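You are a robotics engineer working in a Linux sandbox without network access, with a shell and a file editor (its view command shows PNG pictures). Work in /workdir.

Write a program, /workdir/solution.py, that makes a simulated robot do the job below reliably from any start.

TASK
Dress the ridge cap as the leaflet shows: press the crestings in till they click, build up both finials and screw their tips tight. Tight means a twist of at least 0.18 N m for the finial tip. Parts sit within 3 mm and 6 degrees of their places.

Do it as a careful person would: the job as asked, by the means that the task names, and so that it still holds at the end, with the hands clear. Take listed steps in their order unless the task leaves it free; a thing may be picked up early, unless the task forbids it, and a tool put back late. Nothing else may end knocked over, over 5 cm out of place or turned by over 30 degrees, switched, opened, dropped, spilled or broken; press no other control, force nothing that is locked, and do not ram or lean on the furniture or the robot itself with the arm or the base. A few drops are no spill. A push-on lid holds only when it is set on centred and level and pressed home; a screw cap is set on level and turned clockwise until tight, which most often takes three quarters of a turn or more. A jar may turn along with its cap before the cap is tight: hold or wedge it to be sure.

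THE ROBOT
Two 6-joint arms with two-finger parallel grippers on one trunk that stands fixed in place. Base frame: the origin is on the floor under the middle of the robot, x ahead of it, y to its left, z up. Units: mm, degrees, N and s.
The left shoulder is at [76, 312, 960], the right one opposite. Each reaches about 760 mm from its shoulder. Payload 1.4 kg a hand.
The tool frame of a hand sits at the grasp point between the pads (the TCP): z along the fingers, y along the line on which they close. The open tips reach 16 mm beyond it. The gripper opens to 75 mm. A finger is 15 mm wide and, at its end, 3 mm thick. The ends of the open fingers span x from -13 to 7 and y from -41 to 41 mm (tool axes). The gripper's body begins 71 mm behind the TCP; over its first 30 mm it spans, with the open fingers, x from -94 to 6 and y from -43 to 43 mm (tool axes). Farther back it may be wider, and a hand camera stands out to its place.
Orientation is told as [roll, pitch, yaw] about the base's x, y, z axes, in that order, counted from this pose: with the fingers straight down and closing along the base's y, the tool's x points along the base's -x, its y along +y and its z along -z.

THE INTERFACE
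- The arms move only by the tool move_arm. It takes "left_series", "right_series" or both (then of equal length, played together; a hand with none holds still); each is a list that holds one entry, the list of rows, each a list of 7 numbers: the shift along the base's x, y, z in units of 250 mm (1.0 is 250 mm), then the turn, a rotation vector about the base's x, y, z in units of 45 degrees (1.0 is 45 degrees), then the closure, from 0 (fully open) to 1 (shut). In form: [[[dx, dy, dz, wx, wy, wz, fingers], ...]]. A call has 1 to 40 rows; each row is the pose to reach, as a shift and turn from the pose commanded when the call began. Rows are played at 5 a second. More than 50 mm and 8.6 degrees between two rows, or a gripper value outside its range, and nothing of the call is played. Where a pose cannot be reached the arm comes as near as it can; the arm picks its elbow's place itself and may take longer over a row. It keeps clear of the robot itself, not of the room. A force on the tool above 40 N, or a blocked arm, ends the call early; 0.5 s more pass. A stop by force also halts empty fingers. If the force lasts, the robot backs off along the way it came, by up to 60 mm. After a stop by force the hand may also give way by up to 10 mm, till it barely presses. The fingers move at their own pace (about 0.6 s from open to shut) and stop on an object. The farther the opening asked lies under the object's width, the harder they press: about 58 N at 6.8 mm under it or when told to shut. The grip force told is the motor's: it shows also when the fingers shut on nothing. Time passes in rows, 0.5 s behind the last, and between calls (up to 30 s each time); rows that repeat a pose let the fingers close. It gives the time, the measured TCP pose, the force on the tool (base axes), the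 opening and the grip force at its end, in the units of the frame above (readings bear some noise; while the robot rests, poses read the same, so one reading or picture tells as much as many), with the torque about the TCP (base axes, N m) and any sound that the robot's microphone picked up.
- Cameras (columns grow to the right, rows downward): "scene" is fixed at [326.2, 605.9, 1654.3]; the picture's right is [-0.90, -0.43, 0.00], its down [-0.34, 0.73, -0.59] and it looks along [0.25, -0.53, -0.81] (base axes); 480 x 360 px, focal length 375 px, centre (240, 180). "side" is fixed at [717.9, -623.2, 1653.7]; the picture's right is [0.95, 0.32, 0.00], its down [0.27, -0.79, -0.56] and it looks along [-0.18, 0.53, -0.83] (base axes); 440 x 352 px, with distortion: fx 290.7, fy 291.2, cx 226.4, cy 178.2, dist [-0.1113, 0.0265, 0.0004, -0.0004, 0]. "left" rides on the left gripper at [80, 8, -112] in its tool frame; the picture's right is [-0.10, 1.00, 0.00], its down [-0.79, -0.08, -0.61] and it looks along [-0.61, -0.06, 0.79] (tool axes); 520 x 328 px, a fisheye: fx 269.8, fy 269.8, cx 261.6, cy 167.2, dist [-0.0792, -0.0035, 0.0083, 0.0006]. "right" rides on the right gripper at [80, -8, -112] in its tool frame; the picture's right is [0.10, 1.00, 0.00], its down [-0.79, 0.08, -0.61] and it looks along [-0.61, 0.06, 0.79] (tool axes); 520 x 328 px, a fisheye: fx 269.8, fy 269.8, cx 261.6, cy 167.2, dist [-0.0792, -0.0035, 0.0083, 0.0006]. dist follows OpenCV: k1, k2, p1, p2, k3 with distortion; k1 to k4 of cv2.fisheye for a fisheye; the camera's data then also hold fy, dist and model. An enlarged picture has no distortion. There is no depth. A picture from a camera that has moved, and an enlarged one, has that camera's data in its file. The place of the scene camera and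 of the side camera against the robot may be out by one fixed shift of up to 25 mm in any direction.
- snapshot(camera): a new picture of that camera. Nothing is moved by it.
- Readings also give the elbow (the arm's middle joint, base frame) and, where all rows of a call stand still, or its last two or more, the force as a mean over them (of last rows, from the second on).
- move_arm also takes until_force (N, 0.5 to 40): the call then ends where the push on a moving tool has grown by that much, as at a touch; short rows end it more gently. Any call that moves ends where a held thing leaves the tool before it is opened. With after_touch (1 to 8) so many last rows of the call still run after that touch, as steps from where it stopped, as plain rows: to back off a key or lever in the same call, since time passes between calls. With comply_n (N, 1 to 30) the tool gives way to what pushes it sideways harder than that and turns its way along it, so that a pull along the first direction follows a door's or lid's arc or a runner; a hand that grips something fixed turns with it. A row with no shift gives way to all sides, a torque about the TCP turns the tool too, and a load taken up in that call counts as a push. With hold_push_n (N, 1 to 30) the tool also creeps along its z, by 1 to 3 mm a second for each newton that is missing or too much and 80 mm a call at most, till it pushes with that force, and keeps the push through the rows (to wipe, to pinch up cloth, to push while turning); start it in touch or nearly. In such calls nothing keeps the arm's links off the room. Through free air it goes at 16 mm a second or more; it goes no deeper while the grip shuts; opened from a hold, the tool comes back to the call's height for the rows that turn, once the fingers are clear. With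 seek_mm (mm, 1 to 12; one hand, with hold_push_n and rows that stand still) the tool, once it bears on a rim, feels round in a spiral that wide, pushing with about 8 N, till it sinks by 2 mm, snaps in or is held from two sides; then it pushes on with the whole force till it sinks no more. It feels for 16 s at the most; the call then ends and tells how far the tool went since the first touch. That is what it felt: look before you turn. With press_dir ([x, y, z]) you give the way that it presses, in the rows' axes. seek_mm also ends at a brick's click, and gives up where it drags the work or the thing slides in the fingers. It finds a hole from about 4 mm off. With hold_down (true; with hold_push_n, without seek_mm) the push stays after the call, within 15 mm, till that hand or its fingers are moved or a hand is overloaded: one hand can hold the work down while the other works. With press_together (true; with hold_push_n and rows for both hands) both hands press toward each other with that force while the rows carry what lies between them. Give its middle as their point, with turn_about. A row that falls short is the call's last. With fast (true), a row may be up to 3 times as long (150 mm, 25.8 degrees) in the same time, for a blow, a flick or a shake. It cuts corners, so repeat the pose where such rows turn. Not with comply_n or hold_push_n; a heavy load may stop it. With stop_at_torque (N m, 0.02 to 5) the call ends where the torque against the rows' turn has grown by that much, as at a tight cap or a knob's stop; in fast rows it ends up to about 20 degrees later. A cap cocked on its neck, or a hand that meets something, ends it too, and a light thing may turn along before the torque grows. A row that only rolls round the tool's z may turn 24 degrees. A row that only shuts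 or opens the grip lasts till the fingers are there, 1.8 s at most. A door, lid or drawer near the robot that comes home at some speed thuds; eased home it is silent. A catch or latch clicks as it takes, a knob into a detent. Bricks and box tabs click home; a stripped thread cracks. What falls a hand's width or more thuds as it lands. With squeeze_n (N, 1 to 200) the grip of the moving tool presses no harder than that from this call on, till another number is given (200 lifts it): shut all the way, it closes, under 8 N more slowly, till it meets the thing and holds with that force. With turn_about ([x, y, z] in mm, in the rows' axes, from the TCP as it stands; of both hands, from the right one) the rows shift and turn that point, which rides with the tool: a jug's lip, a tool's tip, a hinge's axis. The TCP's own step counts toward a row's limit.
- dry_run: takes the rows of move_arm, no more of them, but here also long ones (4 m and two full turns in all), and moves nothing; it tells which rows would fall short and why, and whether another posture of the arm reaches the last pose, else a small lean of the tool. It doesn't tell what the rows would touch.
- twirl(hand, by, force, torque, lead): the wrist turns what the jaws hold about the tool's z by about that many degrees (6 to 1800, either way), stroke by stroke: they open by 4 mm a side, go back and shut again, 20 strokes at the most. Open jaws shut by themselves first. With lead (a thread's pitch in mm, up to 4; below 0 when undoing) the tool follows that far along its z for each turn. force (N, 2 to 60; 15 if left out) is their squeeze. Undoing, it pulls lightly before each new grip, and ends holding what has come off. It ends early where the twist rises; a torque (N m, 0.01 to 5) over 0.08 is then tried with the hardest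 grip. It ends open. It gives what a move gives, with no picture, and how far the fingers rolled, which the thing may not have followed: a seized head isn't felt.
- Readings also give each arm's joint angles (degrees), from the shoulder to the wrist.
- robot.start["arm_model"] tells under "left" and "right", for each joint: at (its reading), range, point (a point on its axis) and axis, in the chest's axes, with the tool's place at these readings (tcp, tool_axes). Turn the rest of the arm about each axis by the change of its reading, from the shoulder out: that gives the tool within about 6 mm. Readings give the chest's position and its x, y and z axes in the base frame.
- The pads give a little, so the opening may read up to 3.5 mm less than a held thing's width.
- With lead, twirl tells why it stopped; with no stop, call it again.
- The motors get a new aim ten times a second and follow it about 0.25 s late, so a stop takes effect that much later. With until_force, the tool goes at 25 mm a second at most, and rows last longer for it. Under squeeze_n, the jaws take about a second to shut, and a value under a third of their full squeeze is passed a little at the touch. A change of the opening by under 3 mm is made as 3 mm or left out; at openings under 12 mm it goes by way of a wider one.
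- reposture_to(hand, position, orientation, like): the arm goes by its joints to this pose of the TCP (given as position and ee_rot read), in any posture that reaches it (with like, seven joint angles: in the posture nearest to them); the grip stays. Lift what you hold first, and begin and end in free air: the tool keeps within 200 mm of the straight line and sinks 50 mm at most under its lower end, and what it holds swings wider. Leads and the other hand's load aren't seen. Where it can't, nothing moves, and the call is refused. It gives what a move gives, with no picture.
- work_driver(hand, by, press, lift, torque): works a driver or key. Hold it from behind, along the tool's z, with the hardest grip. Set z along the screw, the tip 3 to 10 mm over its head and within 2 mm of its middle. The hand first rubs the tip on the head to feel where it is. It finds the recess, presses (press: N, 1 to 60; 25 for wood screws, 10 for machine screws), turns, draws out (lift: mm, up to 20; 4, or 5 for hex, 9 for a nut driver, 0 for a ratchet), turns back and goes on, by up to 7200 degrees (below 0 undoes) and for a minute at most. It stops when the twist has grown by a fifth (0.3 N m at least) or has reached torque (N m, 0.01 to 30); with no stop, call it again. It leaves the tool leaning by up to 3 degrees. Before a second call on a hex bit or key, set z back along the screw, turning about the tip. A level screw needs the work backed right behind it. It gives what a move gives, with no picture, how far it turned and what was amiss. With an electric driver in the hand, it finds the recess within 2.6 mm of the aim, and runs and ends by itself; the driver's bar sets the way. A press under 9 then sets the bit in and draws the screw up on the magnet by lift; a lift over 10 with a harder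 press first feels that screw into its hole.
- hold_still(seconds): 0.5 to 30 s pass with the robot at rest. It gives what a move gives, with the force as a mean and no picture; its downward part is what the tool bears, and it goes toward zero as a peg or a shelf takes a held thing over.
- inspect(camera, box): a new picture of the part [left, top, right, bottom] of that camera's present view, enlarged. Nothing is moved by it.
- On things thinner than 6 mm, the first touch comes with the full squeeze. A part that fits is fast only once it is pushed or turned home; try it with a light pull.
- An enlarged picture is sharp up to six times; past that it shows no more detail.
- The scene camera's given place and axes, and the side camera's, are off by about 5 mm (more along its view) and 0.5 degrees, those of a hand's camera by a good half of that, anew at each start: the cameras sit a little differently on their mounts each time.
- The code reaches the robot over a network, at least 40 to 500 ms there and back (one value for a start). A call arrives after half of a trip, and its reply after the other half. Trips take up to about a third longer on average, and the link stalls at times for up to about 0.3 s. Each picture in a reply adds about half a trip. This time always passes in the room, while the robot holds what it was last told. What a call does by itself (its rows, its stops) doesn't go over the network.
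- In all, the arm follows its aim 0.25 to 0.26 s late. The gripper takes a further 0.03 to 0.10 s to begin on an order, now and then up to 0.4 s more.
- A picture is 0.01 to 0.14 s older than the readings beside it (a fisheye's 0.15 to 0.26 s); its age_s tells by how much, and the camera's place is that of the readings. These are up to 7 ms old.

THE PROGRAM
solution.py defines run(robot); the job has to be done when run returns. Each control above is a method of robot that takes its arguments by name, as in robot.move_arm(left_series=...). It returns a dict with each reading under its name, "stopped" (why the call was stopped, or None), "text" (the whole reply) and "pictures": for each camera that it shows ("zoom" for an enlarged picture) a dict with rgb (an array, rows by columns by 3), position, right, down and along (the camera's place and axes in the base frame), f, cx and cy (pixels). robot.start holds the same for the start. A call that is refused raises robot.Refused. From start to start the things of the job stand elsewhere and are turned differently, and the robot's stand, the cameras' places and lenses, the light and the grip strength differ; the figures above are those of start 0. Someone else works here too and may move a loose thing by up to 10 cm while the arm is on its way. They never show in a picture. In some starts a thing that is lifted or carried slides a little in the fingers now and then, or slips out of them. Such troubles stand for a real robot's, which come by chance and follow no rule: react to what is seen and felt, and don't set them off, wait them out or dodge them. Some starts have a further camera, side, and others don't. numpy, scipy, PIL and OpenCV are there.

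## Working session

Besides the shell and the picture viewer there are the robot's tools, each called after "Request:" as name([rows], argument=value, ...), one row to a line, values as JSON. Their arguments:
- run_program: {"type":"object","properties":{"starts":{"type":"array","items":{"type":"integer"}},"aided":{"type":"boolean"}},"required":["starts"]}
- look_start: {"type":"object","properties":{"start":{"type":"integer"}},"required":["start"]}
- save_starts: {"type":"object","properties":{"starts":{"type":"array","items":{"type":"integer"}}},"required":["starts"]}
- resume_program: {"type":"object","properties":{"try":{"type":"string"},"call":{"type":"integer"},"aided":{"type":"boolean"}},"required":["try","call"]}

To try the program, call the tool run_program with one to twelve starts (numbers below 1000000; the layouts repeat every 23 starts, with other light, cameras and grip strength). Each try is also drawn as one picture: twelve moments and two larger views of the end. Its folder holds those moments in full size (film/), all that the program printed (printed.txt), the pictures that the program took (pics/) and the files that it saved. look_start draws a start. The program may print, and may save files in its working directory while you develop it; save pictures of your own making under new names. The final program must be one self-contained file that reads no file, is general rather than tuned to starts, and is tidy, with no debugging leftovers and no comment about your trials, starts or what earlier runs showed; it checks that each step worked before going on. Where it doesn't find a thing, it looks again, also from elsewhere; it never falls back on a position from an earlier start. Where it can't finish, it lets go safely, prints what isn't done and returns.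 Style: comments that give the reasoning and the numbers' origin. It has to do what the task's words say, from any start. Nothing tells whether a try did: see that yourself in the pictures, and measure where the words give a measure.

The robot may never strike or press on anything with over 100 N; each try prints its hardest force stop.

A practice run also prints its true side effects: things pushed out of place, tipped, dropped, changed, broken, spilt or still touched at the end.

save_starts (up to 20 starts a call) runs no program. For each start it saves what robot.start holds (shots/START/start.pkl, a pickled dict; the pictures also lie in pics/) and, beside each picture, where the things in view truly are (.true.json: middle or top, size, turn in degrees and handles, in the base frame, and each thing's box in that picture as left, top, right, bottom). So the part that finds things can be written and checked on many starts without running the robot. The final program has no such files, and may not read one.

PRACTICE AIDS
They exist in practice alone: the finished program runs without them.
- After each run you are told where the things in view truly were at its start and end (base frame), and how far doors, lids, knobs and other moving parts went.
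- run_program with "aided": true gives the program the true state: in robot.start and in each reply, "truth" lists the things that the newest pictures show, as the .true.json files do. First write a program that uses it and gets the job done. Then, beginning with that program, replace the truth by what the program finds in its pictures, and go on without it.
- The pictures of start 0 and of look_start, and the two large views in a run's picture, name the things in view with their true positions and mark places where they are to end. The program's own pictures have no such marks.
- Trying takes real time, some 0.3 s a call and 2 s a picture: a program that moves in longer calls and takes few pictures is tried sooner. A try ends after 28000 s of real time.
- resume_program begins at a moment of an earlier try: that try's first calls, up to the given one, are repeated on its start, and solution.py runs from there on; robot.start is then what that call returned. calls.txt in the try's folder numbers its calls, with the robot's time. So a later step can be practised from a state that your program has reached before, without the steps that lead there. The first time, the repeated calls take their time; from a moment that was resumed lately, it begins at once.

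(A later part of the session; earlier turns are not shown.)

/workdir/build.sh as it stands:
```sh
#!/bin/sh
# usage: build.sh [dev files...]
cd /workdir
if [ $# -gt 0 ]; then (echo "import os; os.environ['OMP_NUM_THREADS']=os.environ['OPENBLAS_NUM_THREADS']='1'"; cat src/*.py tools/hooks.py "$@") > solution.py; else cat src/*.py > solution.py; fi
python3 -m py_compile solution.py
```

```bash
cd /workdir; cat src/70_survey.py
```

```text
# ---------------------------------------------------------------- finding the things

# Places of the tool (x, y to the arm's side, z, lean, bearing to the arm's side) from which its
# camera overlooks its half of the table. All are well above the rods and the leaflet.
LOOKOUTS = [(470, 150, 1010, 22, 0), (385, 160, 1000, 15, 0), (385, 400, 1000, 15, 0),
            (530, 400, 1000, 27, 0), (500, 300, 1010, 25, -25), (480, 500, 1000, 25, 30)]
PARKED = (330, 480, 1020, 30, 25)
# The shares of its outline on edges by which a thing counts as found, as still there, and as not
# gone. Wrong shapes reach 0.4 among white things, and 0.15 on the bare mat.
SURE, LIKELY, FAINT = 0.55, 0.45, 0.25


def beside(arm, x, y, z, lean, bearing):
    return pose((x, arm.side * y, z), hand_axes(lean, arm.side * bearing))


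class Trouble(Exception):
    """A step can't be done as things stand."""


class Bench:
    """The arms, and the things on the table as far as they have been found."""

    def __init__(self, robot):
        self.belief, self.mishaps = Belief(), (Trouble, robot.Refused, np.linalg.LinAlgError)
        self.arms = [Arm(robot, name, self.belief) for name in ("left", "right")]
        self.arms[0].other, self.arms[1].other = self.arms[::-1]
        self.ridge = Thing(self.belief)
        self.spare = [Thing(self.belief) for _ in range(2 * len(HEIGHT) + 1)]
        self.things, self.emptied, self.dropped = [], [], set()

    def cloud(self, *left_out):
        """Points on all that the hands have to keep clear of."""
        racks = [self.ridge.at() @ T for T in self.emptied]
        racks += [thing.at() for thing in self.things if thing.loose and thing.kind in CRESTINGS and not thing.flat]
        return np.vstack([apply(self.ridge.at(), CLOUDS["cleats"])] + [apply(T, CLOUDS["rack"]) for T in racks]
                         + [apply(thing.at(), CLOUDS[thing.kind]) for thing in self.things
                            if not thing.holder and thing not in left_out])

    def travel(self, arm, goal, width=None):
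        """Each leg of the route has to be seen done before the next, or the soft arm cuts corners."""
        for T in route(arm, goal, self.cloud()):
            for attempt in range(7):
                if np.linalg.norm((arm.tool() - T)[:3, 3]) < (15 if attempt else 0 if T is goal else 1):
                    break
                if attempt == 6:
                    raise Trouble(f"the {arm.name} arm is held up")
                arm.go(T, width=width)
                if arm.held:
                    self.check_grip(arm)

    def visit(self, arm, lookout):
        self.park(arm.other)
        self.travel(arm, beside(arm, *lookout), None if arm.held else OPEN)

    def check_grip(self, arm):
        if not arm.holding():
            raise Trouble(f"the {arm.held.kind} isn't in the hand")

    def look(self, arm, *spots):
        """Fits the arm and the known things to a wide picture, and then to enlarged ones of the
        spots (a point of the room, and how many mm round it)."""
        look = Look(arm, self.things)
        for thing in self.things:
            if thing.holder is arm:
                thing.may_slide(0.7, 1)
            elif not thing.fitted_to:
                thing.doubt(0.25, 0.05, 0.03, 0.1)
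        # Nothing is taken for settled, or an early misfit would never be shaken off.
        self.belief.loosen(arm.offset, [0.05, 0.05, 0.05, 0.1, 0.1, 0.1])
        self.belief.loosen(arm.base, 0.3)
        targets = [thing for thing in self.things if thing.holder is None]
        look.accept([look.wide], targets, look.search(look.wide, targets)[0])
        if arm.held:
            look.accept([look.wide], [arm.held], look.search(look.wide, [arm.held], boldness=2)[0])
            targets.append(arm.held)
        for thing in targets:
            if (thing.loose or thing.holder) and look.seen[thing] > 25 and look.proof[thing] < LIKELY:
                self.seek_nearby(look, thing)
        if spots:
            look.accept([look.enlarge(*spot) for spot in spots], targets, self.belief.mean)
        for thing in targets:
            if thing.kind == "hood" and not thing.fitted_to and look.seen[thing] > 60 and look.quality[thing] < 0.72:
                self.seek_turned(look, look.views[-1], thing)
        return look

    def seek_turned(self, look, view, hood):
        """A hood's cone fits its picture however it is turned, so other turns are tried for its flat end."""
        before, results = self.belief.cov.copy(), []
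        self.belief.loosen(hood.slot[5:], 20)
        for angle in range(-60, 61, 6):
            mean = self.belief.mean.copy()
            mean[hood.slot[5]] += angle
            mean = look.refine([view], [hood], mean, (4, 3, 2))[0]
            results.append((look.quality[hood] + 0.07 * (angle == 0), angle, mean))
        _, angle, mean = max(results)
        if angle:
            look.accept([view], [hood], mean, (3, 2))
        else:
            self.belief.cov = before

    def seek_nearby(self, look, thing):
        """Follows a part that has slid in the fingers or been nudged on the table."""
        before = self.belief.mean.copy(), self.belief.cov.copy(), thing.guess
        if thing.holder:
            thing.may_slide(6, 10)
        else:
            thing.put(thing.at(), 10, 0.5, 0.2, 6)
        mean = look.refine([look.wide], [thing], look.search(look.wide, [thing])[0])[0]
        if look.quality[thing] > max(SURE, look.proof[thing] + 0.2):
            look.accept([look.wide], [thing], mean, (3, 2))
        else:
            self.belief.mean, self.belief.cov, thing.guess = before

    def calibrate(self, arm):
        """Finds from the open fingers how the camera sits on the hand."""
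        look = Look(arm, [])
        mean = look.search(look.wide, [1, -1])[0]
        look.accept([look.wide], [1, -1], mean)
        for side in (1, -1):
            look.enlarge(apply(arm.tool(), (0, side * arm.width / 2, -5)), 35)
        look.accept(look.views, [1, -1], self.belief.mean)
        return min(look.quality.values()) > 0.5

    def find_ridge(self, look):
        """Looks for a white bar of the ridge's size, and returns the belief's mean for the best fit
        of the ridge's outline to it."""
        white, _, free = look.masks()
        cell = 5
        grid = np.stack(np.meshgrid(np.arange(400, 950, cell), np.arange(-500, 500, cell), TABLE + 30), -1)[:, :, 0]
        at = look.wide.pixels(apply(inverse(look.camera()), grid)).astype(np.float32)
        plan = cv2.remap(((white - 0.4) * free).astype(np.float32), at[..., 0], at[..., 1], cv2.INTER_LINEAR)
        around = np.stack(np.meshgrid(*[np.arange(-40, 41) * cell] * 2, 0), -1)[:, :, 0]
        guesses = []
        for yaw in range(0, 180, 6):
            beyond = (np.abs(apply(standing(0, 0, 0, -yaw), around)[..., :2]) - (152, 48)).max(-1)
            inside, outside = beyond < 0, (beyond > 10) & (beyond < 35)
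            match = cv2.filter2D(plan, -1, inside / inside.sum() - outside / outside.sum(),
                                 borderType=cv2.BORDER_CONSTANT)
            guesses.append((match.max(), *grid.reshape(-1, 3)[match.argmax(), :2], yaw))
        ridge, results = self.ridge, []
        ridge.kind = "ridge"
        look.things = [ridge]
        for _, x, y, yaw in sorted(guesses)[-4:]:
            ridge.put(standing(x, y, TABLE, yaw), 20, 0.1, 0.05, 5)
            mean = look.refine([look.wide], [ridge], look.search(look.wide, [ridge], 20000)[0],
                               (10, 8, 6, 4, 3, 2))[0]
            results.append((look.quality[ridge], len(results), ridge.guess, mean))
        _, _, guess, mean = max(results)
        ridge.put(guess, 20, 0.1, 0.05, 5)
        return mean

    def take_bearings(self, arm):
        """Fits an arm that knows little of its errors to the ridge, with both rods enlarged."""
        look, ridge = Look(arm, self.things), self.ridge
        before = self.belief.mean
        if ridge in self.things:
            mean = look.search(look.wide, [thing for thing in self.things if not thing.holder], 20000)[0]
        else:
            mean = self.find_ridge(look)
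        self.belief.mean = look.refine([look.wide], [ridge], mean)[0]
        for x in (-ROD_X, ROD_X):
            look.enlarge(apply(ridge.at(), (x, 0, 85)), 110)
        mean = look.shake(look.views, ridge)
        look.refine(look.views, [ridge], mean, (2,))
        if look.quality[ridge] < SURE:
            self.belief.mean = before
            return False
        look.accept(look.views, [ridge], mean, (3, 2))
        self.things[:] = [ridge] + [thing for thing in self.things if thing is not ridge]
        return True

    def identify(self, look, pixel):
        """Tries every part's shape on an enlarged picture of a spot, and keeps one that fits."""
        view = look.enlarge(look.on_level(pixel, 25), 65)
        thing, trials = self.spare[-1], []
        look.things = self.things + [thing]

        def suppose(kind, yaw, tilt, propped=False):
            R = turn((0, 0, yaw)) @ turn((tilt, 0, 0))
            thing.kind, thing.guess = kind, pose(R=R)
            middle = R @ thing.shape.middle
            # A cresting may come to rest in, on or against its rack, so its height is open then.
            prop = 8 if kind in CRESTINGS and kind in self.dropped else 4 * propped
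            foot = RACK_TOP * (kind in CRESTINGS and not tilt) + prop - (thing.shape.corners @ R[2]).min()
            x, y, _ = look.on_level(pixel, foot + 0.8 * middle[2]) - middle
            thing.put(pose((x, y, TABLE + foot), R), 9, *((prop, 7) if prop else (1, 0.2)), 10)

        # What was dropped may lie on its side or be propped on something, and may have felled others.
        fallen = [(kind, tilt) for kind, tilt in LYING.items() if self.dropped and kind in FINIAL]
        fallen += [(kind, LYING[kind] + slope) for kind in self.dropped & set(CRESTINGS) for slope in (-28, 0, 20)]
        for kind, tilt in [*product(HEIGHT, [0]), *fallen]:
            for yaw in range(0, 360 if tilt or kind == "hood" else 180 if kind in CRESTINGS else 1, 30):
                suppose(kind, yaw, tilt)
                trials.append((look.search(view, [thing], 800, finest=4)[1], (kind, yaw, tilt)))
        guesses = [guess for _, guess in sorted(trials, reverse=True)]
        guesses = guesses[:4] + [(*guess, True) for guess in guesses if guess[0] in self.dropped - {"globe"}][:4]
        results = []
        for guess in guesses:
            suppose(*guess)
            mean = look.refine([view], [thing], look.search(view, [thing], finest=2)[0], (8, 6, 4, 3, 2))[0]
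            # Such freedom has to pay for itself.
            results.append((look.quality[thing] * (look.seen[thing] > 40) - 0.1 * any(guess[2:]), guess, mean))
        quality, guess, mean = max(results, key=lambda result: result[0])
        kind, look.things = guess[0], self.things
        # White on white, a part's inner edges may not show. Then it has to beat the other shapes clearly.
        rival = max([0] + [other for other, (other_kind, *_), _ in results if other_kind != kind])
        if quality < np.clip(1.5 * rival, LIKELY, SURE):
            return None
        suppose(*guess)
        thing.stands = kind != "globe" and not guess[2]
        self.things.append(self.spare.pop())
        look.accept([view], [thing], mean, (3, 2))
        if kind == "hood":
            self.seek_turned(look, view, thing)
        thing.credit = look.proof[thing]
        # One on the same spot was known before. There are two of a kind, so a third is a mistake.
        twins = [other for other in self.things if other.kind == kind]
        for other in twins[:-1]:
            if other.loose and np.linalg.norm((other.at() - thing.at())[:3, 3]) < 25:
                other.credit = 0
        weakest = min((other for other in twins if not other.holder), key=lambda other: other.credit)
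        if len(twins) > 2 or weakest.credit == 0:
            self.forget(weakest)
        return thing

    def forget(self, thing):
        self.things.remove(thing)
        thing.holder = thing.fitted_to = None
        self.spare.append(thing)

    def discover(self, look):
        """Drops what the wide picture fails to show, and identifies its white and dark spots that
        nothing explains."""
        for thing in [thing for thing in self.things if thing.loose and look.seen[thing] > 25]:
            thing.credit = look.proof[thing]
            if thing.credit < 0.3:
                self.forget(thing)
        white, dark, free = look.masks()
        spots = ((white | dark) & free).astype(np.uint8)
        eye = look.camera()[:3, 3]
        # The leaflet is one large patch once its print is bridged.
        count, labels, stats, middles = cv2.connectedComponentsWithStats(
            cv2.morphologyEx(spots, cv2.MORPH_CLOSE, np.ones((3, 3))))
        scale = np.linalg.norm(look.on_level(middles[1:], 25) - eye, axis=1) / look.wide.focal[0]
        area = np.r_[0, stats[1:, cv2.CC_STAT_AREA] * scale ** 2]
        spots &= ((area > 200) & (area < 12000))[labels]
        for _ in range(16):
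            depth = cv2.distanceTransform(spots, cv2.DIST_L2, 3)
            if depth.max() < 2.5:
                break
            pixel = np.array(np.unravel_index(depth.argmax(), depth.shape)[::-1], float)
            scale = np.linalg.norm(look.on_level(pixel, 25) - eye) / look.wide.focal[0]
            patch = np.argwhere(spots & (labels == labels.flat[depth.argmax()]))[:, ::-1]
            for _ in range(3):
                near = patch[np.linalg.norm(patch - pixel, axis=1) * scale < 45]
                pixel = near.mean(0)
            if (len(near) * scale ** 2 > 200 and scale < 2.2 and not self.by_leaflet(look.on_level(pixel, 25))
                    and self.identify(look, pixel)):
                spots &= look.masks()[2]
                near = near[np.linalg.norm(near - pixel, axis=1) * scale < 10]
            spots[near[:, 1], near[:, 0]] = 0

    def by_leaflet(self, point):
        """Whether a point lies behind the ridge, where the leaflet stands and shows parts of its own."""
        ridge = self.ridge.at()
        along, across, _ = apply(inverse(ridge), point)
        return abs(along) < 240 and across * np.sign(ridge[0, 1]) > 60

    def missing(self):
        return [kind for kind in HEIGHT if sum(thing.kind == kind for thing in self.things) < 2]

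    def survey(self):
        """Each arm finds how its camera sits, and then where it stands among the things."""
        for arm in self.arms:
            calibrated = oriented = False
            for k, lookout in enumerate(LOOKOUTS):
                if k >= 4 and oriented:
                    break
                arm.go(beside(arm, *lookout), step=40, width=OPEN)
                calibrated = calibrated or self.calibrate(arm)
                oriented = oriented or self.take_bearings(arm)
                if oriented:
                    look = self.look(arm)
                    # Wrong bearings show from the next lookout.
                    if look.proof[self.ridge] < LIKELY:
                        self.reorient(arm)
                    else:
                        self.discover(look)
            arm.go(beside(arm, *PARKED), step=40)
            if not oriented:
                raise Trouble("the ridge cap isn't to be seen")
        for thing in self.things:
            thing.stands = True

    def reorient(self, arm):
        """Takes an arm's errors and the ridge's place for unknown again, in case a misfit has crept in."""
        self.ridge.doubt(10, 0.1, 0.05, 3)
        self.belief.loosen(arm.offset, OFFSET)
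        self.belief.loosen(arm.base, 3)
        for lookout in LOOKOUTS:
            self.visit(arm, lookout)
            if self.take_bearings(arm):
                break
        self.look(arm)
        self.park(arm)

    def search(self, kind, arms):
        """Goes from lookout to lookout till both parts of a kind are known."""
        for lookouts, arm in product((LOOKOUTS[:4], LOOKOUTS[4:]), arms):
            for lookout in lookouts:
                if kind in self.missing():
                    self.visit(arm, lookout)
                    self.discover(self.look(arm))
            self.park(arm)

    def park(self, arm):
        if np.linalg.norm((arm.tool() - beside(arm, *PARKED))[:3, 3]) > 40:
            self.travel(arm, beside(arm, *PARKED))
```

```bash
cd /workdir; cat src/75_plans.py
```

```text
# ---------------------------------------------------------------- choosing how to hold a part

# How high on the part the pads' middle is set, how wide the part is there, and by how much the
# fingers open beyond that. The fingertips' corners lie about 9 mm below the pads' middle, and so
# just clear the table, the hood's slope, the lily's curls and the clover's lower leaves.
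Grip = namedtuple("Grip", "height width spare")
GRIPS = dict(lily=Grip(59.5, 21.8, 12), clover=Grip(55, 22, 10), ring=Grip(26, 37, 12),
             hood=Grip(52, 33.6, 16), washer=Grip(10, 34.2, 16), pedestal=Grip(37, 27.4, 16),
             globe=Grip(23, 48.2, 14), collar=Grip(10.5, 34.2, 16), tip=Grip(12.5, 28.2, 16),
             knob=Grip(71.7, 9.4, 20),      # a tip by its top, where knob and taper both bear
             foot=Grip(10, 48.2, 16),       # a fallen pedestal where it is widest
             sole=Grip(5, 48, 12))          # and a fallen cresting
LETTING_GO = 5.0     # mm by which the fingers open to let a part go
AWKWARD = 3.5        # a plan that costs more than this is worth making room for
RAKING = 45.0        # mm by which a hood that is too far to grip is drawn nearer

Plan = namedtuple("Plan", "cost arm part take put")


def place_of(kind, end):
    """Where the leaflet puts a part on the ridge, toward one end (1 or -1)."""
    if kind in CRESTINGS:
        return standing(end * (CRESTINGS.index(kind) + 0.5) * SLOT_PITCH, 0, RIDGE_TOP)
    below = FINIAL[:FINIAL.index(kind)]
    return standing(end * ROD_X, 0, PLATE_TOP + sum(HEIGHT[other] for other in below), 90 - 90 * end)


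def entry_of(kind):
    """How high a part is over its place when its lower end comes to the slot or the rod."""
    return TENON if kind in CRESTINGS else ROD_TOP - place_of(kind, 1)[2, 3]


def holding(kind, lean, bearing):
    """The tool's pose in the frame of the part that it holds."""
    R = hand_axes(lean, bearing)
    return pose(GRIPS[kind].height * UP - R @ PAD, R)


def shortfall(value, least, ample):
    """0 for an ample value, rising to 1 at the least that will do, and endless below that."""
    return np.inf if value < least else (max(ample - value, 0) / (ample - least)) ** 2


def strain(arm, T):
    """How awkward a pose is. The elbow is straight at a reading of 14 degrees. Under 50 the arm
    trembles as it moves, and under 29 it can't be set to a millimetre at all."""
    if arm.beyond_reach(T):
        return np.inf
    q, miss = arm.joints_for(T, arm.zero)
    if miss > 0.5:
        return np.inf
    return (shortfall(arm.room_in_joints(np.r_[q[:2], 90, q[3:]]), 3, 15) + 2 * shortfall(q[2], 29, 62)
            + 0.05 * ((q[4] - 90) / 30) ** 2)


def stance_cost(arm, tool, width, rise, cloud):
    """How awkward and cramped it is for the hand to stand there, that far open, and to rise."""
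    cost = strain(arm, tool) + strain(arm, raised(tool, rise))
    if cost < np.inf:
        fingers, body = gaps(arm, tool, width, cloud)
        cost += shortfall(fingers, 0, 8) + 2 * shortfall(body, 3, 18)
    return cost


def plain_turn(A, B):
    """Whether two poses are within 130 degrees. Beyond that the wrist might go the wrong way round."""
    return np.trace(A[:3, :3] @ B[:3, :3].T) > -0.3


def outward(arm, T):
    """The bearing, in the frame of an upright part at T, that leads away from the shoulder."""
    return heading(T[:3, 3] - arm.points[0]) - heading(T[:3, 0])


def stances(arm, kind, T, lean, width, rise, cloud):
    """The cost of each bearing, in the part's frame, from which the hand can hold the part at T
    and rise with it."""
    costs = {bearing: stance_cost(arm, T @ holding(kind, lean, bearing), width, rise, cloud)
             for bearing in ((-90, 90) if kind in CRESTINGS else range(0, 360, 10))
             if abs(wrap(bearing - outward(arm, T))) < 80}
    return {bearing: cost for bearing, cost in costs.items() if cost < np.inf}


def longest_stroke(arm, T, cloud):
    """The hand's poses, 8 degrees apart and in the frame of a tip at T, along the longest
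    clockwise arc that it can make with ease."""
    def easy(hand):
        return stance_cost(arm, T @ hand, GRIPS["tip"].width + GRIPS["tip"].spare, 0, cloud) < 1.3

    def sweep(lean, angles):
        return list(takewhile(easy, (holding("tip", lean, outward(arm, T) + a) for a in angles)))

    return max((sweep(lean, range(4, 70, 8))[::-1] + sweep(lean, range(-4, -70, -8))
                for lean in (55, 60, 65, 70)), key=len)


def flat_holds(grip, T):
    """The tool's poses in the frame of a cresting that lies on its face at T. The jaws close across
    its width, with the fingertips' corners just over the table."""
    hands = (pose(5.5 * T[2, :3] - 2 * UP) @ holding(grip, *way) for way in product(range(-180, 180, 5), (-90, 90)))
    return [hand for hand in hands if (T @ hand)[2, 2] < -0.5]


def squeeze_cost(arm, grip, tool, cloud):
    """The stance_cost at a fallen cresting. It mostly lies close by a rack or a cleat, on which
    the tapered back of a finger may slide by 3 mm."""
    if apply(tool, np.vstack(BODY))[:, 2].min() < TABLE + 15:
        return np.inf
    return stance_cost(arm, tool, GRIPS[grip].width + GRIPS[grip].spare - 6, 15, cloud)


def raisings(arm, part, T, goal, cloud):
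    """Ways to bring a cresting from lying at T to its goal. The hand leans toward its top, so as
    to lean by less than 78 degrees at the goal, where the camera would meet the table."""
    width = GRIPS[part.kind].width + LETTING_GO
    for hand in flat_holds(part.kind, T):
        cost = squeeze_cost(arm, part.kind, T @ hand, cloud) if hand[2, 2] < -0.2 else np.inf
        for put in (hand, standing(0, 0, 0, 180) @ hand) if cost < np.inf else ():
            yield Plan(cost + stance_cost(arm, goal @ put, width, TENON + 6, cloud), arm, part, hand, put)


def layings(arm, part, goal, spots, cloud):
    """Ways to lay a fallen cresting on a spot from which it can be raised to its goal, or at
    least be taken anew: the cost, the grip, the plan for taking it and the hand's pose at the spot.

    The wrist leans best to the side, so the top is turned about square to the arm.
    """
    takes = [(grip, Plan(squeeze_cost(arm, grip, part.at() @ hand, cloud), arm, part, hand, hand))
             for grip in ("sole", part.kind) for hand in flat_holds(grip, part.at())]
    takes = sorted((take for take in takes if take[1].cost < np.inf), key=lambda take: take[1].cost)[:8]
    for spot, yaw in product(spots, (-25, -5, 15, 165, 185, 205)) if takes else ():
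        R = turn((0, 0, heading(spot - arm.points[0]) + yaw)) @ turn((LYING[part.kind], 0, 0))
        # Half way up, its middle plane lies about 5 mm over the table.
        T = pose((*spot[:2], TABLE + 6), R) @ pose(-part.shape.middle)
        if plain_turn(part.at(), T):
            raising = cheapest(raisings(arm, part, T, goal, cloud))
            more = ((raising.cost if raising else 10) + np.linalg.norm((T - part.at())[:3, 3]) / 400
                    + shortfall(gap_to(BOUNDS[part.kind], apply(inverse(T), cloud)), 3, 20))
            for grip, plan in takes:
                yield plan.cost + squeeze_cost(arm, grip, T @ plan.put, cloud) + more, grip, plan, T @ plan.put


def plans(arm, part, goal, cloud):
    """Ways to take a part and bring it to its goal with the same lean of the hand.

    Only the hood has a front, so only it must be held from the same side at both ends. From more
    than 125 degrees round, its cone would hide the flat end that shows how it is turned.
    """
    kind, grip = part.kind, GRIPS[part.kind]
    for lean in np.arange(30, 70, 2.5):
        takes = stances(arm, kind, upright(part.at()), lean, grip.width + grip.spare, 15, cloud)
        puts = takes and stances(arm, kind, goal, lean, grip.width + LETTING_GO, entry_of(kind) + 6, cloud)
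        for a, b in product(takes, puts):
            if a == b or kind != "hood":
                blind = 3 * shortfall(180 - abs(wrap(a)), 55, 75) if kind == "hood" else 0
                yield Plan(takes[a] + puts[b] + blind + 0.01 * lean, arm, part,
                           holding(kind, lean, a), holding(kind, lean, b))


def cheapest(options):
    """Of options that begin with their cost, the best one that will do at all."""
    return min((option for option in options if option[0] < np.inf), key=lambda option: option[0], default=None)


def holds(arm, part, grip, lean, cloud):
    """Plans for just lifting a finial's part by one of the GRIPS."""
    T, width = upright(part.at()), GRIPS[grip].width + GRIPS[grip].spare
    for swing in range(-45, 46, 5):
        hand = holding(grip, lean, outward(arm, T) + swing)
        yield Plan(stance_cost(arm, T @ hand, width, 15, cloud), arm, part, hand, hand)


def easiest_hold(arm, part, cloud):
    return cheapest(plan for lean in np.arange(35, 70, 2.5) for plan in holds(arm, part, part.kind, lean, cloud))


def turnings(arm, part, grip, axis, spots, cloud):
    """Ways to take a part at one lean of the hand and set it on a spot at another, which brings its
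    axis nearer to the vertical: the cost, the plan for taking it and the hand's pose at the spot.

    Leaning back by more than 35 degrees, the gripper's body would meet the table.
    """
    def easy(tools):
        width = GRIPS[grip].width + GRIPS[grip].spare
        costs = ((stance_cost(arm, tool, width, 15, cloud), tool) for tool in tools)
        return [(cost, tool) for cost, tool in costs if cost < AWKWARD]

    def left_to_do(axis, put):
        if part.kind == "globe":      # it keeps any tilt, and its two ends are alike
            return np.degrees(np.arccos(0.999 * abs(axis[2]))) / 7
        if (tilt := np.degrees(np.arccos(0.999 * axis[2]))) < STEADY[part.kind]:
            return tilt / 7
        # It will fall over again; with its top toward the shoulder it can then be stood up.
        return 15 + axis @ (put[:3, 3] - arm.points[0]) / 100

    T, leans = upright(part.at()), range(-35, 61, 5)
    place = pose(apply(T, GRIPS[grip].height * UP) - GRIPS[grip].height * UP)
    puts = easy(spot @ holding(grip, *way) for (_, spot), *way in product(spots, leans, range(-90, 91, 45)))
    for cost, take in easy(place @ holding(grip, *way) for way in product(leans, range(0, 360, 10))):
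        plan = Plan(cost, arm, part, *2 * [inverse(T) @ take])
        if part.kind != "globe":      # jaws that close on a slant to its axis tend to squeeze it out
            cost += 3 * abs(np.sin(2 * np.radians(heading(take[:3, 1]) - heading(axis))))
        for more, put in puts:
            if plain_turn(take, put):
                yield cost + more + left_to_do(put[:3, :3] @ take[:3, :3].T @ axis, put), plan, put


def hooks(arm, hood, hand, cloud):
    """Plans for raking a hood nearer with a tip that the hand holds by its knob, from the tip's -x.

    Tilted outward, the tip reaches some 35 mm beyond the pads, and the 45 degree shoulder of its
    foot stands about upright. The waist over that shoulder is laid 5 mm behind the neck's far edge.
    """
    T = upright(hood.at())
    for tilt, swing in product((40, 45, 50, 55), range(-20, 21, 5)):
        frame = standing(0, 0, HEIGHT["hood"], outward(arm, T) + swing)
        start = (frame @ pose((GRIPS["hood"].width / 2 + 5, 0, 0), turn((0, -tilt, 0)))
                 @ pose((8.6, 0, -19.9)) @ hand)
        back = pose(-RAKING * frame[:3, 0])
        cost = sum(stance_cost(arm, T @ tool, 0, 25, cloud) for tool in (start, back @ start))
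        room = gap_to(BOUNDS["hood"], apply(inverse(T @ back), cloud))
        yield Plan(cost + shortfall(room, 0, 10) + ((tilt - 50) / 15) ** 2, arm, hood, start, back @ start)


def easiest_raking(arm, hood, tip, cloud):
    """The cost of raking a hood nearer, and the plans for taking the tip and for hooking with it."""
    options = []
    for lean in range(20, 50, 5):
        take = cheapest(holds(arm, tip, "knob", lean, cloud))
        take = take and take._replace(put=holding("knob", lean, 0))
        hook = take and cheapest(hooks(arm, hood, take.put, cloud))
        options += [(take.cost + hook.cost, take, hook)] if hook else []
    return cheapest(options)


def free_spots(arm, kind, goal, visited, cloud):
    """Costs and poses, facing away from the shoulder, of places where a part can wait for its goal.

    It should keep away from where the camera will hang, 137 mm behind the fingers, when the hand
    comes to the visited places from the shoulder's side or 25 degrees off it.
    """
    shoulder = arm.points[0] * (1, 1, 0)
    visited = np.array(visited) * (1, 1, 0)
    cameras = np.vstack([visited - 137 * unit(visited - shoulder) @ turn((0, 0, a)) for a in (-25, 0, 25)])
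    size = np.linalg.norm(SHAPES[kind].corners[:, :2], axis=1).max()
    for radius, bearing in product(range(420, 700, 30), range(-50, 51, 5)):
        place = shoulder + turn((0, 0, bearing)) @ (radius, 0, 0)
        room = np.linalg.norm(cloud[:, :2] - place[:2], axis=1).min() - size
        if room >= 15 and on_work_area(place, size + 20):
            cost = (shortfall(room, 10, 40) + np.linalg.norm(place[:2] - goal[:2, 3]) / 400
                    + np.exp(-np.square(cameras - place).sum(1) / (size + 30) ** 2).sum())
            yield cost, standing(*place[:2], TABLE, bearing)


def settings(arm, part, spots, goal, cloud):
    """Costs and poses at which the part in the hand can be stood on the spots. A hood should face
    the shoulder there as it will at its goal."""
    hand, grip = inverse(part.at()), GRIPS[part.kind]
    for (cost, spot), swing in product(spots, range(-40, 41, 20)):
        T = spot @ standing(0, 0, 0, swing + 90 - heading(hand[:3, 1]))
        askew = wrap(outward(arm, T) - outward(arm, goal)) / 60 if part.kind == "hood" else 0
        yield cost + askew ** 2 + stance_cost(arm, T @ hand, grip.width + grip.spare, 15, cloud), T
```

```bash
cd /workdir; sed -n 1,270p src/80_skills.py
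```

```text
# ---------------------------------------------------------------- handling a part

STROKES = 45         # about twice as many as the thread's 5.6 turns take
ATTEMPTS = 6         # at each place


class Fitter(Bench):
    """Takes the parts and fits them."""

    # ------------------------------------------------------------ taking and setting down

    def sight(self, plan, proof):
        """Makes sure, by that share of its outline, that the part is where the plan has it."""
        part, planned = plan.part, plan.part.at()
        if self.look(plan.arm, part.spot()).proof[part] < proof:
            self.forget(part)
            raise Trouble(f"the {part.kind} isn't where it was")
        change = inverse(planned) @ part.at()
        if np.linalg.norm(change[:3, 3]) > 15 or np.linalg.norm(turn_of(change)) > 15:
            raise Trouble(f"the {part.kind} has moved")

    def take(self, plan, proof, grip=None):
        """Grips a part and lifts it."""
        arm, part, grip = plan.arm, plan.part, GRIPS[grip or plan.part.kind]

        def stance(rise=0):
            return raised(upright(part.at()) @ plan.take, rise)

        # The fingertips stay 15 mm over the part till it has been seen to be still there.
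        top = apply(part.at(), part.shape.corners)[:, 2].max()
        self.travel(arm, stance(top - apply(stance(), PAD)[2] + 24), grip.width + grip.spare)
        part.doubt(2, 0.5, 0.3, 2)
        self.sight(plan, proof)
        arm.go(stance(6), step=8)
        for rise in (5, 0, 0, 0):
            self.sight(plan, proof)
            if arm.settle(stance(rise), PAD, (1.5, 1.5, 1.0, 1.5, 1.5, 1.5)) < 1.7 and rise == 0:
                break
        else:
            raise Trouble(f"the hand doesn't come to rest at the {part.kind}")
        if part.kind in CRESTINGS and not part.flat:
            self.emptied.append(inverse(self.ridge.at()) @ stance() @ inverse(plan.put))
        arm.grip(0)
        # The jaws centre the part and square it up. A round or two-faced one counts as turned the
        # way in which it will be set down.
        off = inverse(arm.tool()) @ stance()
        off = nudge(np.r_[off[:3, 3], turn_of(off)] * (1, 0, 1, 0, 1, 0))
        part.put(off @ inverse(plan.put), 0.3, 0.3, 0.5, 0.5, holder=arm)
        part.may_slide(1.2, 1)
        arm.held, arm.gripped, arm.taken_at, arm.sounds = part, grip.width, arm.tool(), ""
        self.check_grip(arm)
        arm.go(raised(arm.tool(), 45), step=8, free=False, push=0.5 * UP)
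        self.check_grip(arm)
        self.look(arm, part.spot(15))

    def let_go(self, arm):
        part, grip = arm.held, GRIPS[arm.held.kind]
        arm.rest()
        arm.grip(max(grip.width, arm.gripped) + (LETTING_GO if part.kind in CRESTINGS else grip.spare))
        arm.held = None

    def back_off(self, arm):
        """Draws the open hand back from a part, or straight up if something stands behind it."""
        T = arm.tool()
        path = [pose(-35 * T[:3, 2]) @ T, pose(-60 * T[:3, 2] + 10 * UP) @ T]
        if min(gaps(arm, B, arm.width, self.cloud())[1] for B in path) < 10:
            path = [raised(T, 45)]
        arm.go(*path, step=8)

    def spots(self, arm, part, goal):
        visited = [thing.at()[:3, 3] for thing in self.loose()] + 2 * [goal[:3, 3]]
        return sorted(free_spots(arm, part.kind, goal, visited, self.cloud(part)), key=lambda spot: spot[0])

    def set_down(self, arm, tool=None):
        """Lets the part that is in the hand go on the table: with the hand at the given pose, or
        on a free spot that is handy for this arm's rod, or else where it came from."""
        part, spot = arm.held, None
        if tool is None:
            goal = min((self.ridge.at() @ place_of(part.kind, end) for end in (1, -1)),
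                       key=lambda T: np.linalg.norm(T[:3, 3] - arm.points[0]))
            spot = cheapest(settings(arm, part, self.spots(arm, part, goal), goal, self.cloud(part)))
            tool = arm.taken_at

        def stance(rise):
            return raised(spot[1] @ inverse(part.at()) if spot else tool, rise)

        self.travel(arm, stance(LEEWAY))
        self.look(arm, part.spot(15))
        self.check_grip(arm)
        arm.go(stance(0), step=4, free=False, push=-UP)
        x, y, _ = apply(part.in_room(), HEIGHT[part.kind] / 2 * UP)
        yaw = heading(part.in_room()[:3, 0])
        self.let_go(arm)
        part.put(standing(x, y, TABLE, yaw), 3, 0.5, 0.2, 3)
        self.back_off(arm)
        self.look(arm, part.spot())
        # How a globe or a fallen part has come to rest remains to be seen.
        if part.kind == "globe":
            part.stands = False
        elif not part.stands:
            self.forget(part)

    def put_back(self, arm):
        """Returns the cresting that is in the hand to its rack."""
        part, slot = arm.held, self.emptied[-1]
        self.enter(arm, slot)
        arm.go(self.over(arm, slot, 0), step=4, free=False, push=-UP)
        self.let_go(arm)
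        part.put(self.ridge.at() @ slot, 1, 1, 1, 1)
        self.back_off(arm)

    # ------------------------------------------------------------ making room

    def loose(self, *kinds):
        return [thing for thing in self.things if thing.loose and thing.kind in (kinds or FINIAL)]

    def nearest_first(self, T):
        return sorted(self.arms, key=lambda arm: np.linalg.norm(T[:3, 3] - arm.points[0]))

    def choose(self, parts, goal):
        """The best way to fill a place, by the nearest arm and with the first part if that is easy."""
        best = None
        for part, arm in product(parts, self.nearest_first(goal)):
            cloud = self.cloud(part)
            ways = raisings(arm, part, part.at(), goal, cloud) if part.flat else plans(arm, part, goal, cloud)
            best = cheapest([*ways, *filter(None, [best])])
            if best and best.cost < 1.5:
                break
        return best

    def most_in_the_way(self, plan, goal=None):
        tools = [plan.part.at() @ plan.take] + ([] if goal is None else [goal @ plan.put])
        return max((other for other in self.loose() if other is not plan.part), default=plan.part,
                   key=lambda other: sum(stance_cost(plan.arm, T, OPEN, 0, apply(other.at(), CLOUDS[other.kind]))
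                                         for T in tools))

    def rake(self, take, hook, proof):
        """Draws a hood nearer that stands beyond the fingertips' reach."""
        arm, tip, hood = take.arm, take.part, hook.part

        def stance(drawn, rise):
            tool = hood.at() @ between(hook.take, hook.put, drawn)
            return raised(tool @ inverse(take.put), rise) @ inverse(tip.at())

        self.take(take, proof, "knob")
        # From the level hand only the neck is in view, so the hood is first seen from a steeper one.
        start = stance(0, 45)
        self.travel(arm, drawn_in(arm, pose(start[:3, 3], hand_axes(42, heading(start[:3, 2])))))
        self.sight(hook, proof)
        self.travel(arm, stance(0, 30))
        for _ in range(2):
            self.look(arm, hood.spot())
            arm.settle(stance(0, 20), apply(tip.at(), (0, 0, 20)), (2, 2, 3, 3, 3, 3))
        for drawn, rise in ((0, -2), (1, 0), (0.8, 5), (0.8, 35)):
            arm.go(stance(drawn, rise), step=4, free=False)
        hood.put(pose((stance(0.8, 0) - stance(0, 0))[:3, 3]) @ hood.at(), 15, 0.5, 0.2, 10)
        self.look(arm, hood.spot())

    def pick_up(self, part, proof, depth=3):
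        """Takes up the part, or a tip with which it has raked it nearer, or else a neighbour that
        is in the way of that. Returns the arm, if any of this can be done."""
        arm, bare = self.nearest_first(part.at())[0], self.cloud(*self.loose())
        plan, tips = easiest_hold(arm, part, bare), self.loose("tip")
        if part.kind == "hood" and tips and not (plan and plan.cost < AWKWARD):
            tip = min(tips, key=lambda tip: np.linalg.norm(tip.at()[:3, 3] - arm.points[0]))
            if raking := easiest_raking(arm, part, tip, self.cloud(part, tip)):
                self.rake(*raking[1:], proof)
                return arm
            plan = (easiest_raking(arm, part, tip, bare) or [None])[-1]
        elif hold := easiest_hold(arm, part, self.cloud(part)):
            self.take(hold, proof)
            return arm
        return plan and depth and self.pick_up(self.most_in_the_way(plan), proof, depth - 1)

    def lay_out(self, part, goal, proof):
        """Turns a fallen cresting round, or moves it into the open, if either arm can."""
        for arm in self.nearest_first(part.at()):
            spots = [part.spot()[0]] + [T[:3, 3] for _, T in self.spots(arm, part, pose(arm.points[0]))[:12]]
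            if laying := cheapest(layings(arm, part, goal, spots, self.cloud(part))):
                _, grip, plan, tool = laying
                self.take(plan, proof, grip)
                self.set_down(arm, tool)
                return True
        return False

    def make_way(self, part, goal, proof, itself):
        """Moves a neighbour that keeps the hand from a part or its goal, or else the part itself:
        nearer, or turned the better way."""
        if part.flat:
            return self.lay_out(part, goal, proof)
        bare = self.cloud(part, *self.loose())
        plan = not itself and cheapest(plans(self.nearest_first(goal)[0], part, goal, bare))
        if plan and plan.cost < AWKWARD:
            part = self.most_in_the_way(plan, goal)
        arm = part.kind in FINIAL and self.pick_up(part, proof)
        if arm:
            self.set_down(arm)
        return bool(arm)

    def find_bore(self, arm, globe):
        """The direction of a globe's bore. If no lookout shows its mouth, that is the one which is
        hidden best from all of them."""
        bores = unit(np.random.default_rng(0).normal(size=(3000, 3)))
        scores = np.zeros(len(bores))
        for lookout in LOOKOUTS:
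            self.visit(arm, lookout)
            look = self.look(arm, globe.spot())
            if look.seen[globe] > 60 and look.quality[globe] > LIKELY:
                scores += look.mouth_scores(globe, bores)
            if scores.max() > 0.12:
                break
        return bores[scores.argmax()]

    def stand_up(self, part, proof):
        """Turns a fallen part, or a globe that may have rolled, toward the upright.

        A globe drops onto a flat by itself once its bore is within 24 degrees of the vertical.
        """
        arm, axis = self.nearest_first(part.at())[0], part.at()[:3, 2]
        if part.kind == "globe":
            axis = self.find_bore(arm, part)
            part.stands = abs(axis[2]) > np.cos(np.radians(20))
        if not part.stands:
            grip = "foot" if part.kind == "pedestal" else part.kind
            # It may roll on as it is let go, so it is kept well away from the table's edge.
            spots = [spot for spot in self.spots(arm, part, pose(arm.points[0]))
                     if on_work_area(spot[1][:3, 3], 90)]
            turning = cheapest(turnings(arm, part, grip, axis, spots[:5], self.cloud()))
            if not turning:
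                raise Trouble(f"the {part.kind} has rolled out of reach")
            self.take(turning[1], proof, grip)
            self.set_down(arm, turning[2])

    def stock(self, kind, goal, proof):
        """The loose parts of a kind, once they have been looked for and all that can stand do."""
        for _ in range(8):
            self.search(kind, self.nearest_first(goal))
            fallen = [part for part in self.loose(kind) if not part.stands and kind in FINIAL]
            if not fallen:
                return self.loose(kind)
            self.stand_up(fallen[0], proof)
        raise Trouble(f"the {kind} won't stand up")

    def fetch(self, kind, end, proof):
        """Gets a part into a hand that can fit it, and returns that arm."""
        for moves in range(5):
            goal = self.ridge.at() @ place_of(kind, end)
            parts = sorted(self.stock(kind, goal, proof),
                           key=lambda part: -end * (inverse(self.ridge.at()) @ part.at())[0, 3])
            if not parts:
                raise Trouble(f"no {kind} is to be seen")
            # A cresting that has slipped is taken again, even from its slot, where it isn't yet home.
            parts = [part for part in parts if part.flat or np.linalg.norm((part.at() - goal)[:3, 3]) < 10] or parts
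            plan = self.choose(parts, goal)
            if plan and plan.cost < AWKWARD or moves == 4:
                break
            if not self.make_way(parts[0], goal, proof, itself=kind == "hood" and moves % 2 == 0):
                break
        if not plan:
            # It may have been seen wrongly, so it is looked for anew.
            for part in self.loose(kind):
                self.forget(part)
            raise Trouble(f"the {kind} can't be reached")
        self.take(plan, proof)
        return plan.arm

    # ------------------------------------------------------------ fitting

    def over(self, arm, place, height):
```

```bash
cd /workdir; sed -n 271,520p src/80_skills.py; cat src/90_job.py
```

```text
        """The hand's pose with its part at that height over a place on the ridge."""
        return raised(self.ridge.at() @ place, height) @ inverse(arm.held.at())

    def off_place(self, thing, place):
        """How far a part is from a place on the ridge: along it, across it and upward."""
        return (inverse(self.ridge.at()) @ thing.in_room() - place)[:3, 3]

    def height(self, arm, place):
        self.check_grip(arm)
        return self.off_place(arm.held, place)[2]

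    def line_up(self, arm, place, height, tolerance, half=35):
        """Looks and corrects till a picture shows the part's lower end over its place."""
        part = arm.held
        lower_end = (0, 0, part.shape.corners[:, 2].min())
        for _ in range(8):
            self.check_grip(arm)
            self.look(arm, (apply(part.in_room(), lower_end), half))
            goal, point = self.over(arm, place, height), apply(part.at(), lower_end)
            if np.abs(arm.off_by(goal, point, tolerance)[0]).max() < 1:
                return
            arm.settle(goal, point, 0.8 * np.array(tolerance), tries=4)

    def enter(self, arm, place):
        """Brings the tenon into its slot, or the bore onto its rod."""
        part, entry = arm.held, entry_of(arm.held.kind)
        self.travel(arm, self.over(arm, place, entry + LEEWAY))
        self.check_grip(arm)
        self.look(arm, part.spot(20))
        for _ in range(5):
            arm.go(self.over(arm, place, entry + 7), step=5)
            self.line_up(arm, place, entry + 6, (1.1, 1.1, 3.5, 1.5, 1.5, 1.5))
            arm.go(self.over(arm, place, entry - 10), step=3, free=False)
            # The arm is so soft that the least rubbing stops it, so it may need a light push.
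            for force in (1.5, 3) if part.kind in CRESTINGS else (1, 2):
                if self.height(arm, place) > entry - 7:
                    arm.follow([arm.joints_for(self.over(arm, place, entry - 10))[0]], free=False, push=-force * UP)
            if self.height(arm, place) < entry - 6:
                return
        raise Trouble(f"the {part.kind} won't go in")

    def press(self, arm, place):
        """Presses a cresting straight down, harder each time, till it clicks.

        The aims that make a straight push lie 10 mm ahead of the hand for each newton, so it takes
        long rows to build it up. A push along a plain line would go sideways and tip the ridge.
        Even so, friction and sag draw the hand toward the robot by about a third of the push, which
        cocks the tenon; so the push slants outward by about that share, more or less in turn. Some
        of it is kept at the end, or the arm would spring up and draw the tenon out.
        """
        def clicked():
            return "snap" in arm.sounds or "click" in arm.sounds

        away = unit((arm.tool()[:3, 3] - arm.points[0]) * (1, 1, 0))
        for force, slant in ((22, 0.2), (27, 0.3), (27, 0.1), (32, 0.3), (32, 0.15), (32, 0.42),
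                             (37, 0.3), (37, 0.42), (42, 0.35)):
            if not clicked():
                arm.follow(arm.line([self.over(arm, place, 2)], 3), free=False, push=-3 * UP)
                self.check_grip(arm)
            if not clicked():
                aims = [arm.q + arm.yield_under(f * (slant * away - UP), arm.q)
                        for f in (6, 6, force, force, force, 8, 5, 3)]
                arm.send(aims, [1] * len(aims), fast=True)
        if not clicked():
            raise Trouble(f"the {arm.held.kind} doesn't click")

    def lower(self, arm, place):
        """Slides a round part down its rod till it rests."""
        arm.go(self.over(arm, place, 0), step=8, free=False)
        if self.height(arm, place) > 2:
            arm.follow([arm.joints_for(self.over(arm, place, 0))[0]], free=False, push=-1.5 * UP)
        if self.height(arm, place) > 12:
            raise Trouble(f"the {arm.held.kind} sticks on its rod")

    def lower_hood(self, arm, place):
        """Slides a hood down its rod and past the ridge's end.

        Its flat end has 1 mm to spare there, so it is set square, drawn outward against the rod and
        tilted away; where it still catches, it is turned to and fro. It goes in short stages: held
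        up in a long one, the arm would tip the ridge.
        """
        top, neck = RIDGE_TOP - PLATE_TOP, pose(GRIPS["hood"].height * UP)
        arm.go(self.over(arm, place, top + 9), step=8, free=False)
        self.line_up(arm, place, top + 9, (2.5, 2.5, 5, 1, 1, 0.7), 70)
        push = 1.5 * (self.ridge.at() @ place)[:3, 0] - UP
        for tilt, twist in ((1.5, 0), (3, 0), (3, 3), (3, -3), (0, 0)):
            before = np.inf
            while 2.5 < (height := self.height(arm, place)) < before - 2:
                swing = neck @ pose(R=turn(np.multiply((0, -tilt, twist), min(height / top, 1)))) @ inverse(neck)
                arm.go(self.over(arm, place @ swing, max(height - 13, -3)), step=5, free=False, push=push)
                before = height
        if self.height(arm, place) > 6:
            raise Trouble("the hood sticks on its rod")

    def screw(self, arm, tip, place):
        """Turns a tip down its thread, stroke by stroke, till it is tight."""
        width = GRIPS["tip"].width + GRIPS["tip"].spare
        stroke = longest_stroke(arm, upright(tip.at()), self.cloud(tip))
        if len(stroke) < 3:
            raise Trouble("the hand has no room to turn the tip")

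        def poses(hands):
            return [upright(tip.at()) @ hand for hand in hands]

        def nearest():
            return int(np.argmin([np.linalg.norm(turn_of(T @ inverse(arm.tool()))) for T in poses(stroke)]))

        def measure():
            self.belief.loosen(tip.slot, [0, 0, 1, 0, 0, 0])
            self.look(arm, (apply(tip.at(), (0, 0, 5)), 30))
            return self.off_place(tip, place)[2]

        for count in range(STROKES):
            arm.go(*poses(stroke[nearest()::-1]), step=50)
            if count % 3 == 0:
                measure()
            arm.settle(poses(stroke)[0], PAD, (2, 2, 1.5, 2, 2, 3), tries=3)
            arm.grip(0)
            if not arm.holding():
                arm.grip(width)
                self.forget(tip)
                raise Trouble("the tip isn't on its rod")
            tight = (not arm.go(*poses(stroke[1:]), step=50, free=False, stop_at_torque=0.2)
                     and self.tighten(arm, poses(stroke[nearest():])))
            tip.guess = raised(tip.guess, -PITCH * 8 * nearest() / 360)
            if tight:
                arm.rest()
            arm.grip(width)
            if tight and measure() < 1.5:
                return
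        raise Trouble("the tip doesn't get tight")

    def tighten(self, arm, arc):
        """Goes on along the arc in small steps, and tells whether the tip got tight.

        The joints' friction adds up to 0.11 N m to the reading, so 0.32 leaves more than the 0.18 asked.
        """
        firm = 0
        for A, B in zip(arc, arc[1:]):
            for share in (0.5, 1):
                arm.go(between(A, B, share), step=50, free=False)
                firm += arm.twist > 0.32
                if firm == 3 or arm.twist > 0.48:
                    return True
        return False

    def fitted(self, kind, end):
        return next((thing for thing in self.things
                     if thing.kind == kind and thing.fitted_to and thing.guess[0, 3] * end > 0), None)

    def seat(self, part, place):
        """Takes a part for sitting in its place. A tip first rests on the end of its rod."""
        tip = part.kind == "tip"
        part.put(raised(place, THREAD * tip), 0.4, 2 if tip else 0.5, 0.3, 0.5, fitted_to=self.ridge)

    def confirm(self, arm, part):
        """Makes sure that a part shows in its place. White on white its outline may be faint; then
        it is viewed from the lookouts too, and must at least not turn up on the table."""
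        part.credit = self.look(arm, part.spot(20)).proof[part]
        for lookout in LOOKOUTS:
            if part.fitted_to and part.credit < LIKELY:
                self.visit(arm, lookout)
                look = self.look(arm, part.spot(20))
                part.credit = max(part.credit, look.proof[part])
                self.discover(look)
        if part.fitted_to and part.credit < FAINT:
            self.forget(part)
        if not part.fitted_to:
            raise Trouble("a part isn't in its place")
        part.credit = 1.0

    def fit(self, kind, end, proof):
        place = place_of(kind, end)
        arm, part = self.nearest_first(self.ridge.at() @ place)[0], self.fitted(kind, end)
        if not part:
            arm = next((arm for arm in self.arms if arm.held), None) or self.fetch(kind, end, proof)
            part = arm.held
            self.enter(arm, place)
            if kind in CRESTINGS:
                self.press(arm, place)
            elif kind == "hood":
                self.lower_hood(arm, place)
            else:
                self.lower(arm, place)
            self.let_go(arm)
            self.seat(part, place)
        if kind == "tip":
            self.screw(arm, part, place)
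        self.back_off(arm)
        self.confirm(arm, part)
        self.park(arm)

    # ------------------------------------------------------------ when things go wrong

    def recover(self, arm, kind, end, attempt):
        """Brings a hand up clear. A part that has left it has to be found anew, unless it was over
        its place, and one that can't be fitted as it is held is set down."""
        place, part = place_of(kind, end), arm.held
        # What it has learnt of its friction while it was held up by something is worthless.
        arm.lead, arm.droop = FRICTION_LEAD, np.zeros(6)
        if not part:
            return
        at_place = (np.abs(self.off_place(part, place)) < (10, 10, entry_of(kind) + LEEWAY + 7)).all()
        if not arm.holding():
            self.let_go(arm)
            if not at_place:
                self.dropped.add(part.kind)
                self.forget(part)
            elif kind in FINIAL:
                self.seat(part, place)
            else:
                part.put(self.ridge.at() @ place, 1, 2, 1, 1)
                self.back_off(arm)
            return
        if at_place:
            arm.go(self.over(arm, place, entry_of(kind) + LEEWAY), step=8, free=False, push=UP)
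            part.may_slide(2, 6)
        # A globe may have turned in the fingers without that showing, and so may a part that keeps failing.
        if part.kind in FINIAL and (part.kind != kind or kind == "globe" or attempt == 3 or not part.stands
                                    or strain(arm, self.over(arm, place, 0)) > AWKWARD):
            self.set_down(arm)

    def fill(self, kind, end):
        """Fills one place on the ridge, trying again where a step fails."""
        for attempt in range(ATTEMPTS):
            try:
                for arm in self.arms if attempt else ():
                    self.recover(arm, kind, end, attempt)
                for arm in self.nearest_first(self.ridge.at() @ place_of(kind, end)) if attempt in (2, 4) else ():
                    self.reorient(arm)
                # A part that is found again where it seemed to be gone is just hard to make out.
                return self.fit(kind, end, proof=FAINT if attempt else LIKELY)
            except self.mishaps as mishap:
                if attempt == ATTEMPTS - 1:
                    raise
                print(f"Trying again: {mishap}.")

    def withdraw(self):
        """Empties the hands as gently as it can, and takes them clear."""
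        for arm in self.arms:
            with suppress(*self.mishaps):
                if arm.held:
                    (self.put_back if arm.held.kind in CRESTINGS else self.set_down)(arm)
            with suppress(*self.mishaps):
                if arm.held:
                    self.let_go(arm)
                    self.back_off(arm)
                self.park(arm)


def run(robot):
    fitter = Fitter(robot)
    to_do = list(product(CRESTINGS + FINIAL, (1, -1)))
    try:
        fitter.survey()
        while to_do:
            fitter.fill(*to_do[0])
            to_do.pop(0)
        print("The ridge cap is dressed and both tips are tight.")
    except fitter.mishaps as mishap:
        fitter.withdraw()
        print(f"Stopped: {mishap}. Not fitted: {', '.join(kind for kind, _ in to_do)}.")
```

```bash
cd /workdir; ./build.sh; wc solution.py; grep -nE "truth|open\(|pickle|os\.|import " solution.py; awk 'length>120' solution.py | wc -l; python3 -m pyflakes solution.py 2>&1 | head; cp solution.py /tmp/final_v1.py; nproc
```

```text
  2226  14077 111030 solution.py
12:from collections import namedtuple
13:from contextlib import suppress
14:from itertools import combinations, product, takewhile
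16:import cv2
17:import numpy as np
18:from scipy.spatial import ConvexHull
19:from scipy.spatial.transform import Rotation
0
python3.13: No module named pyflakes
2
```

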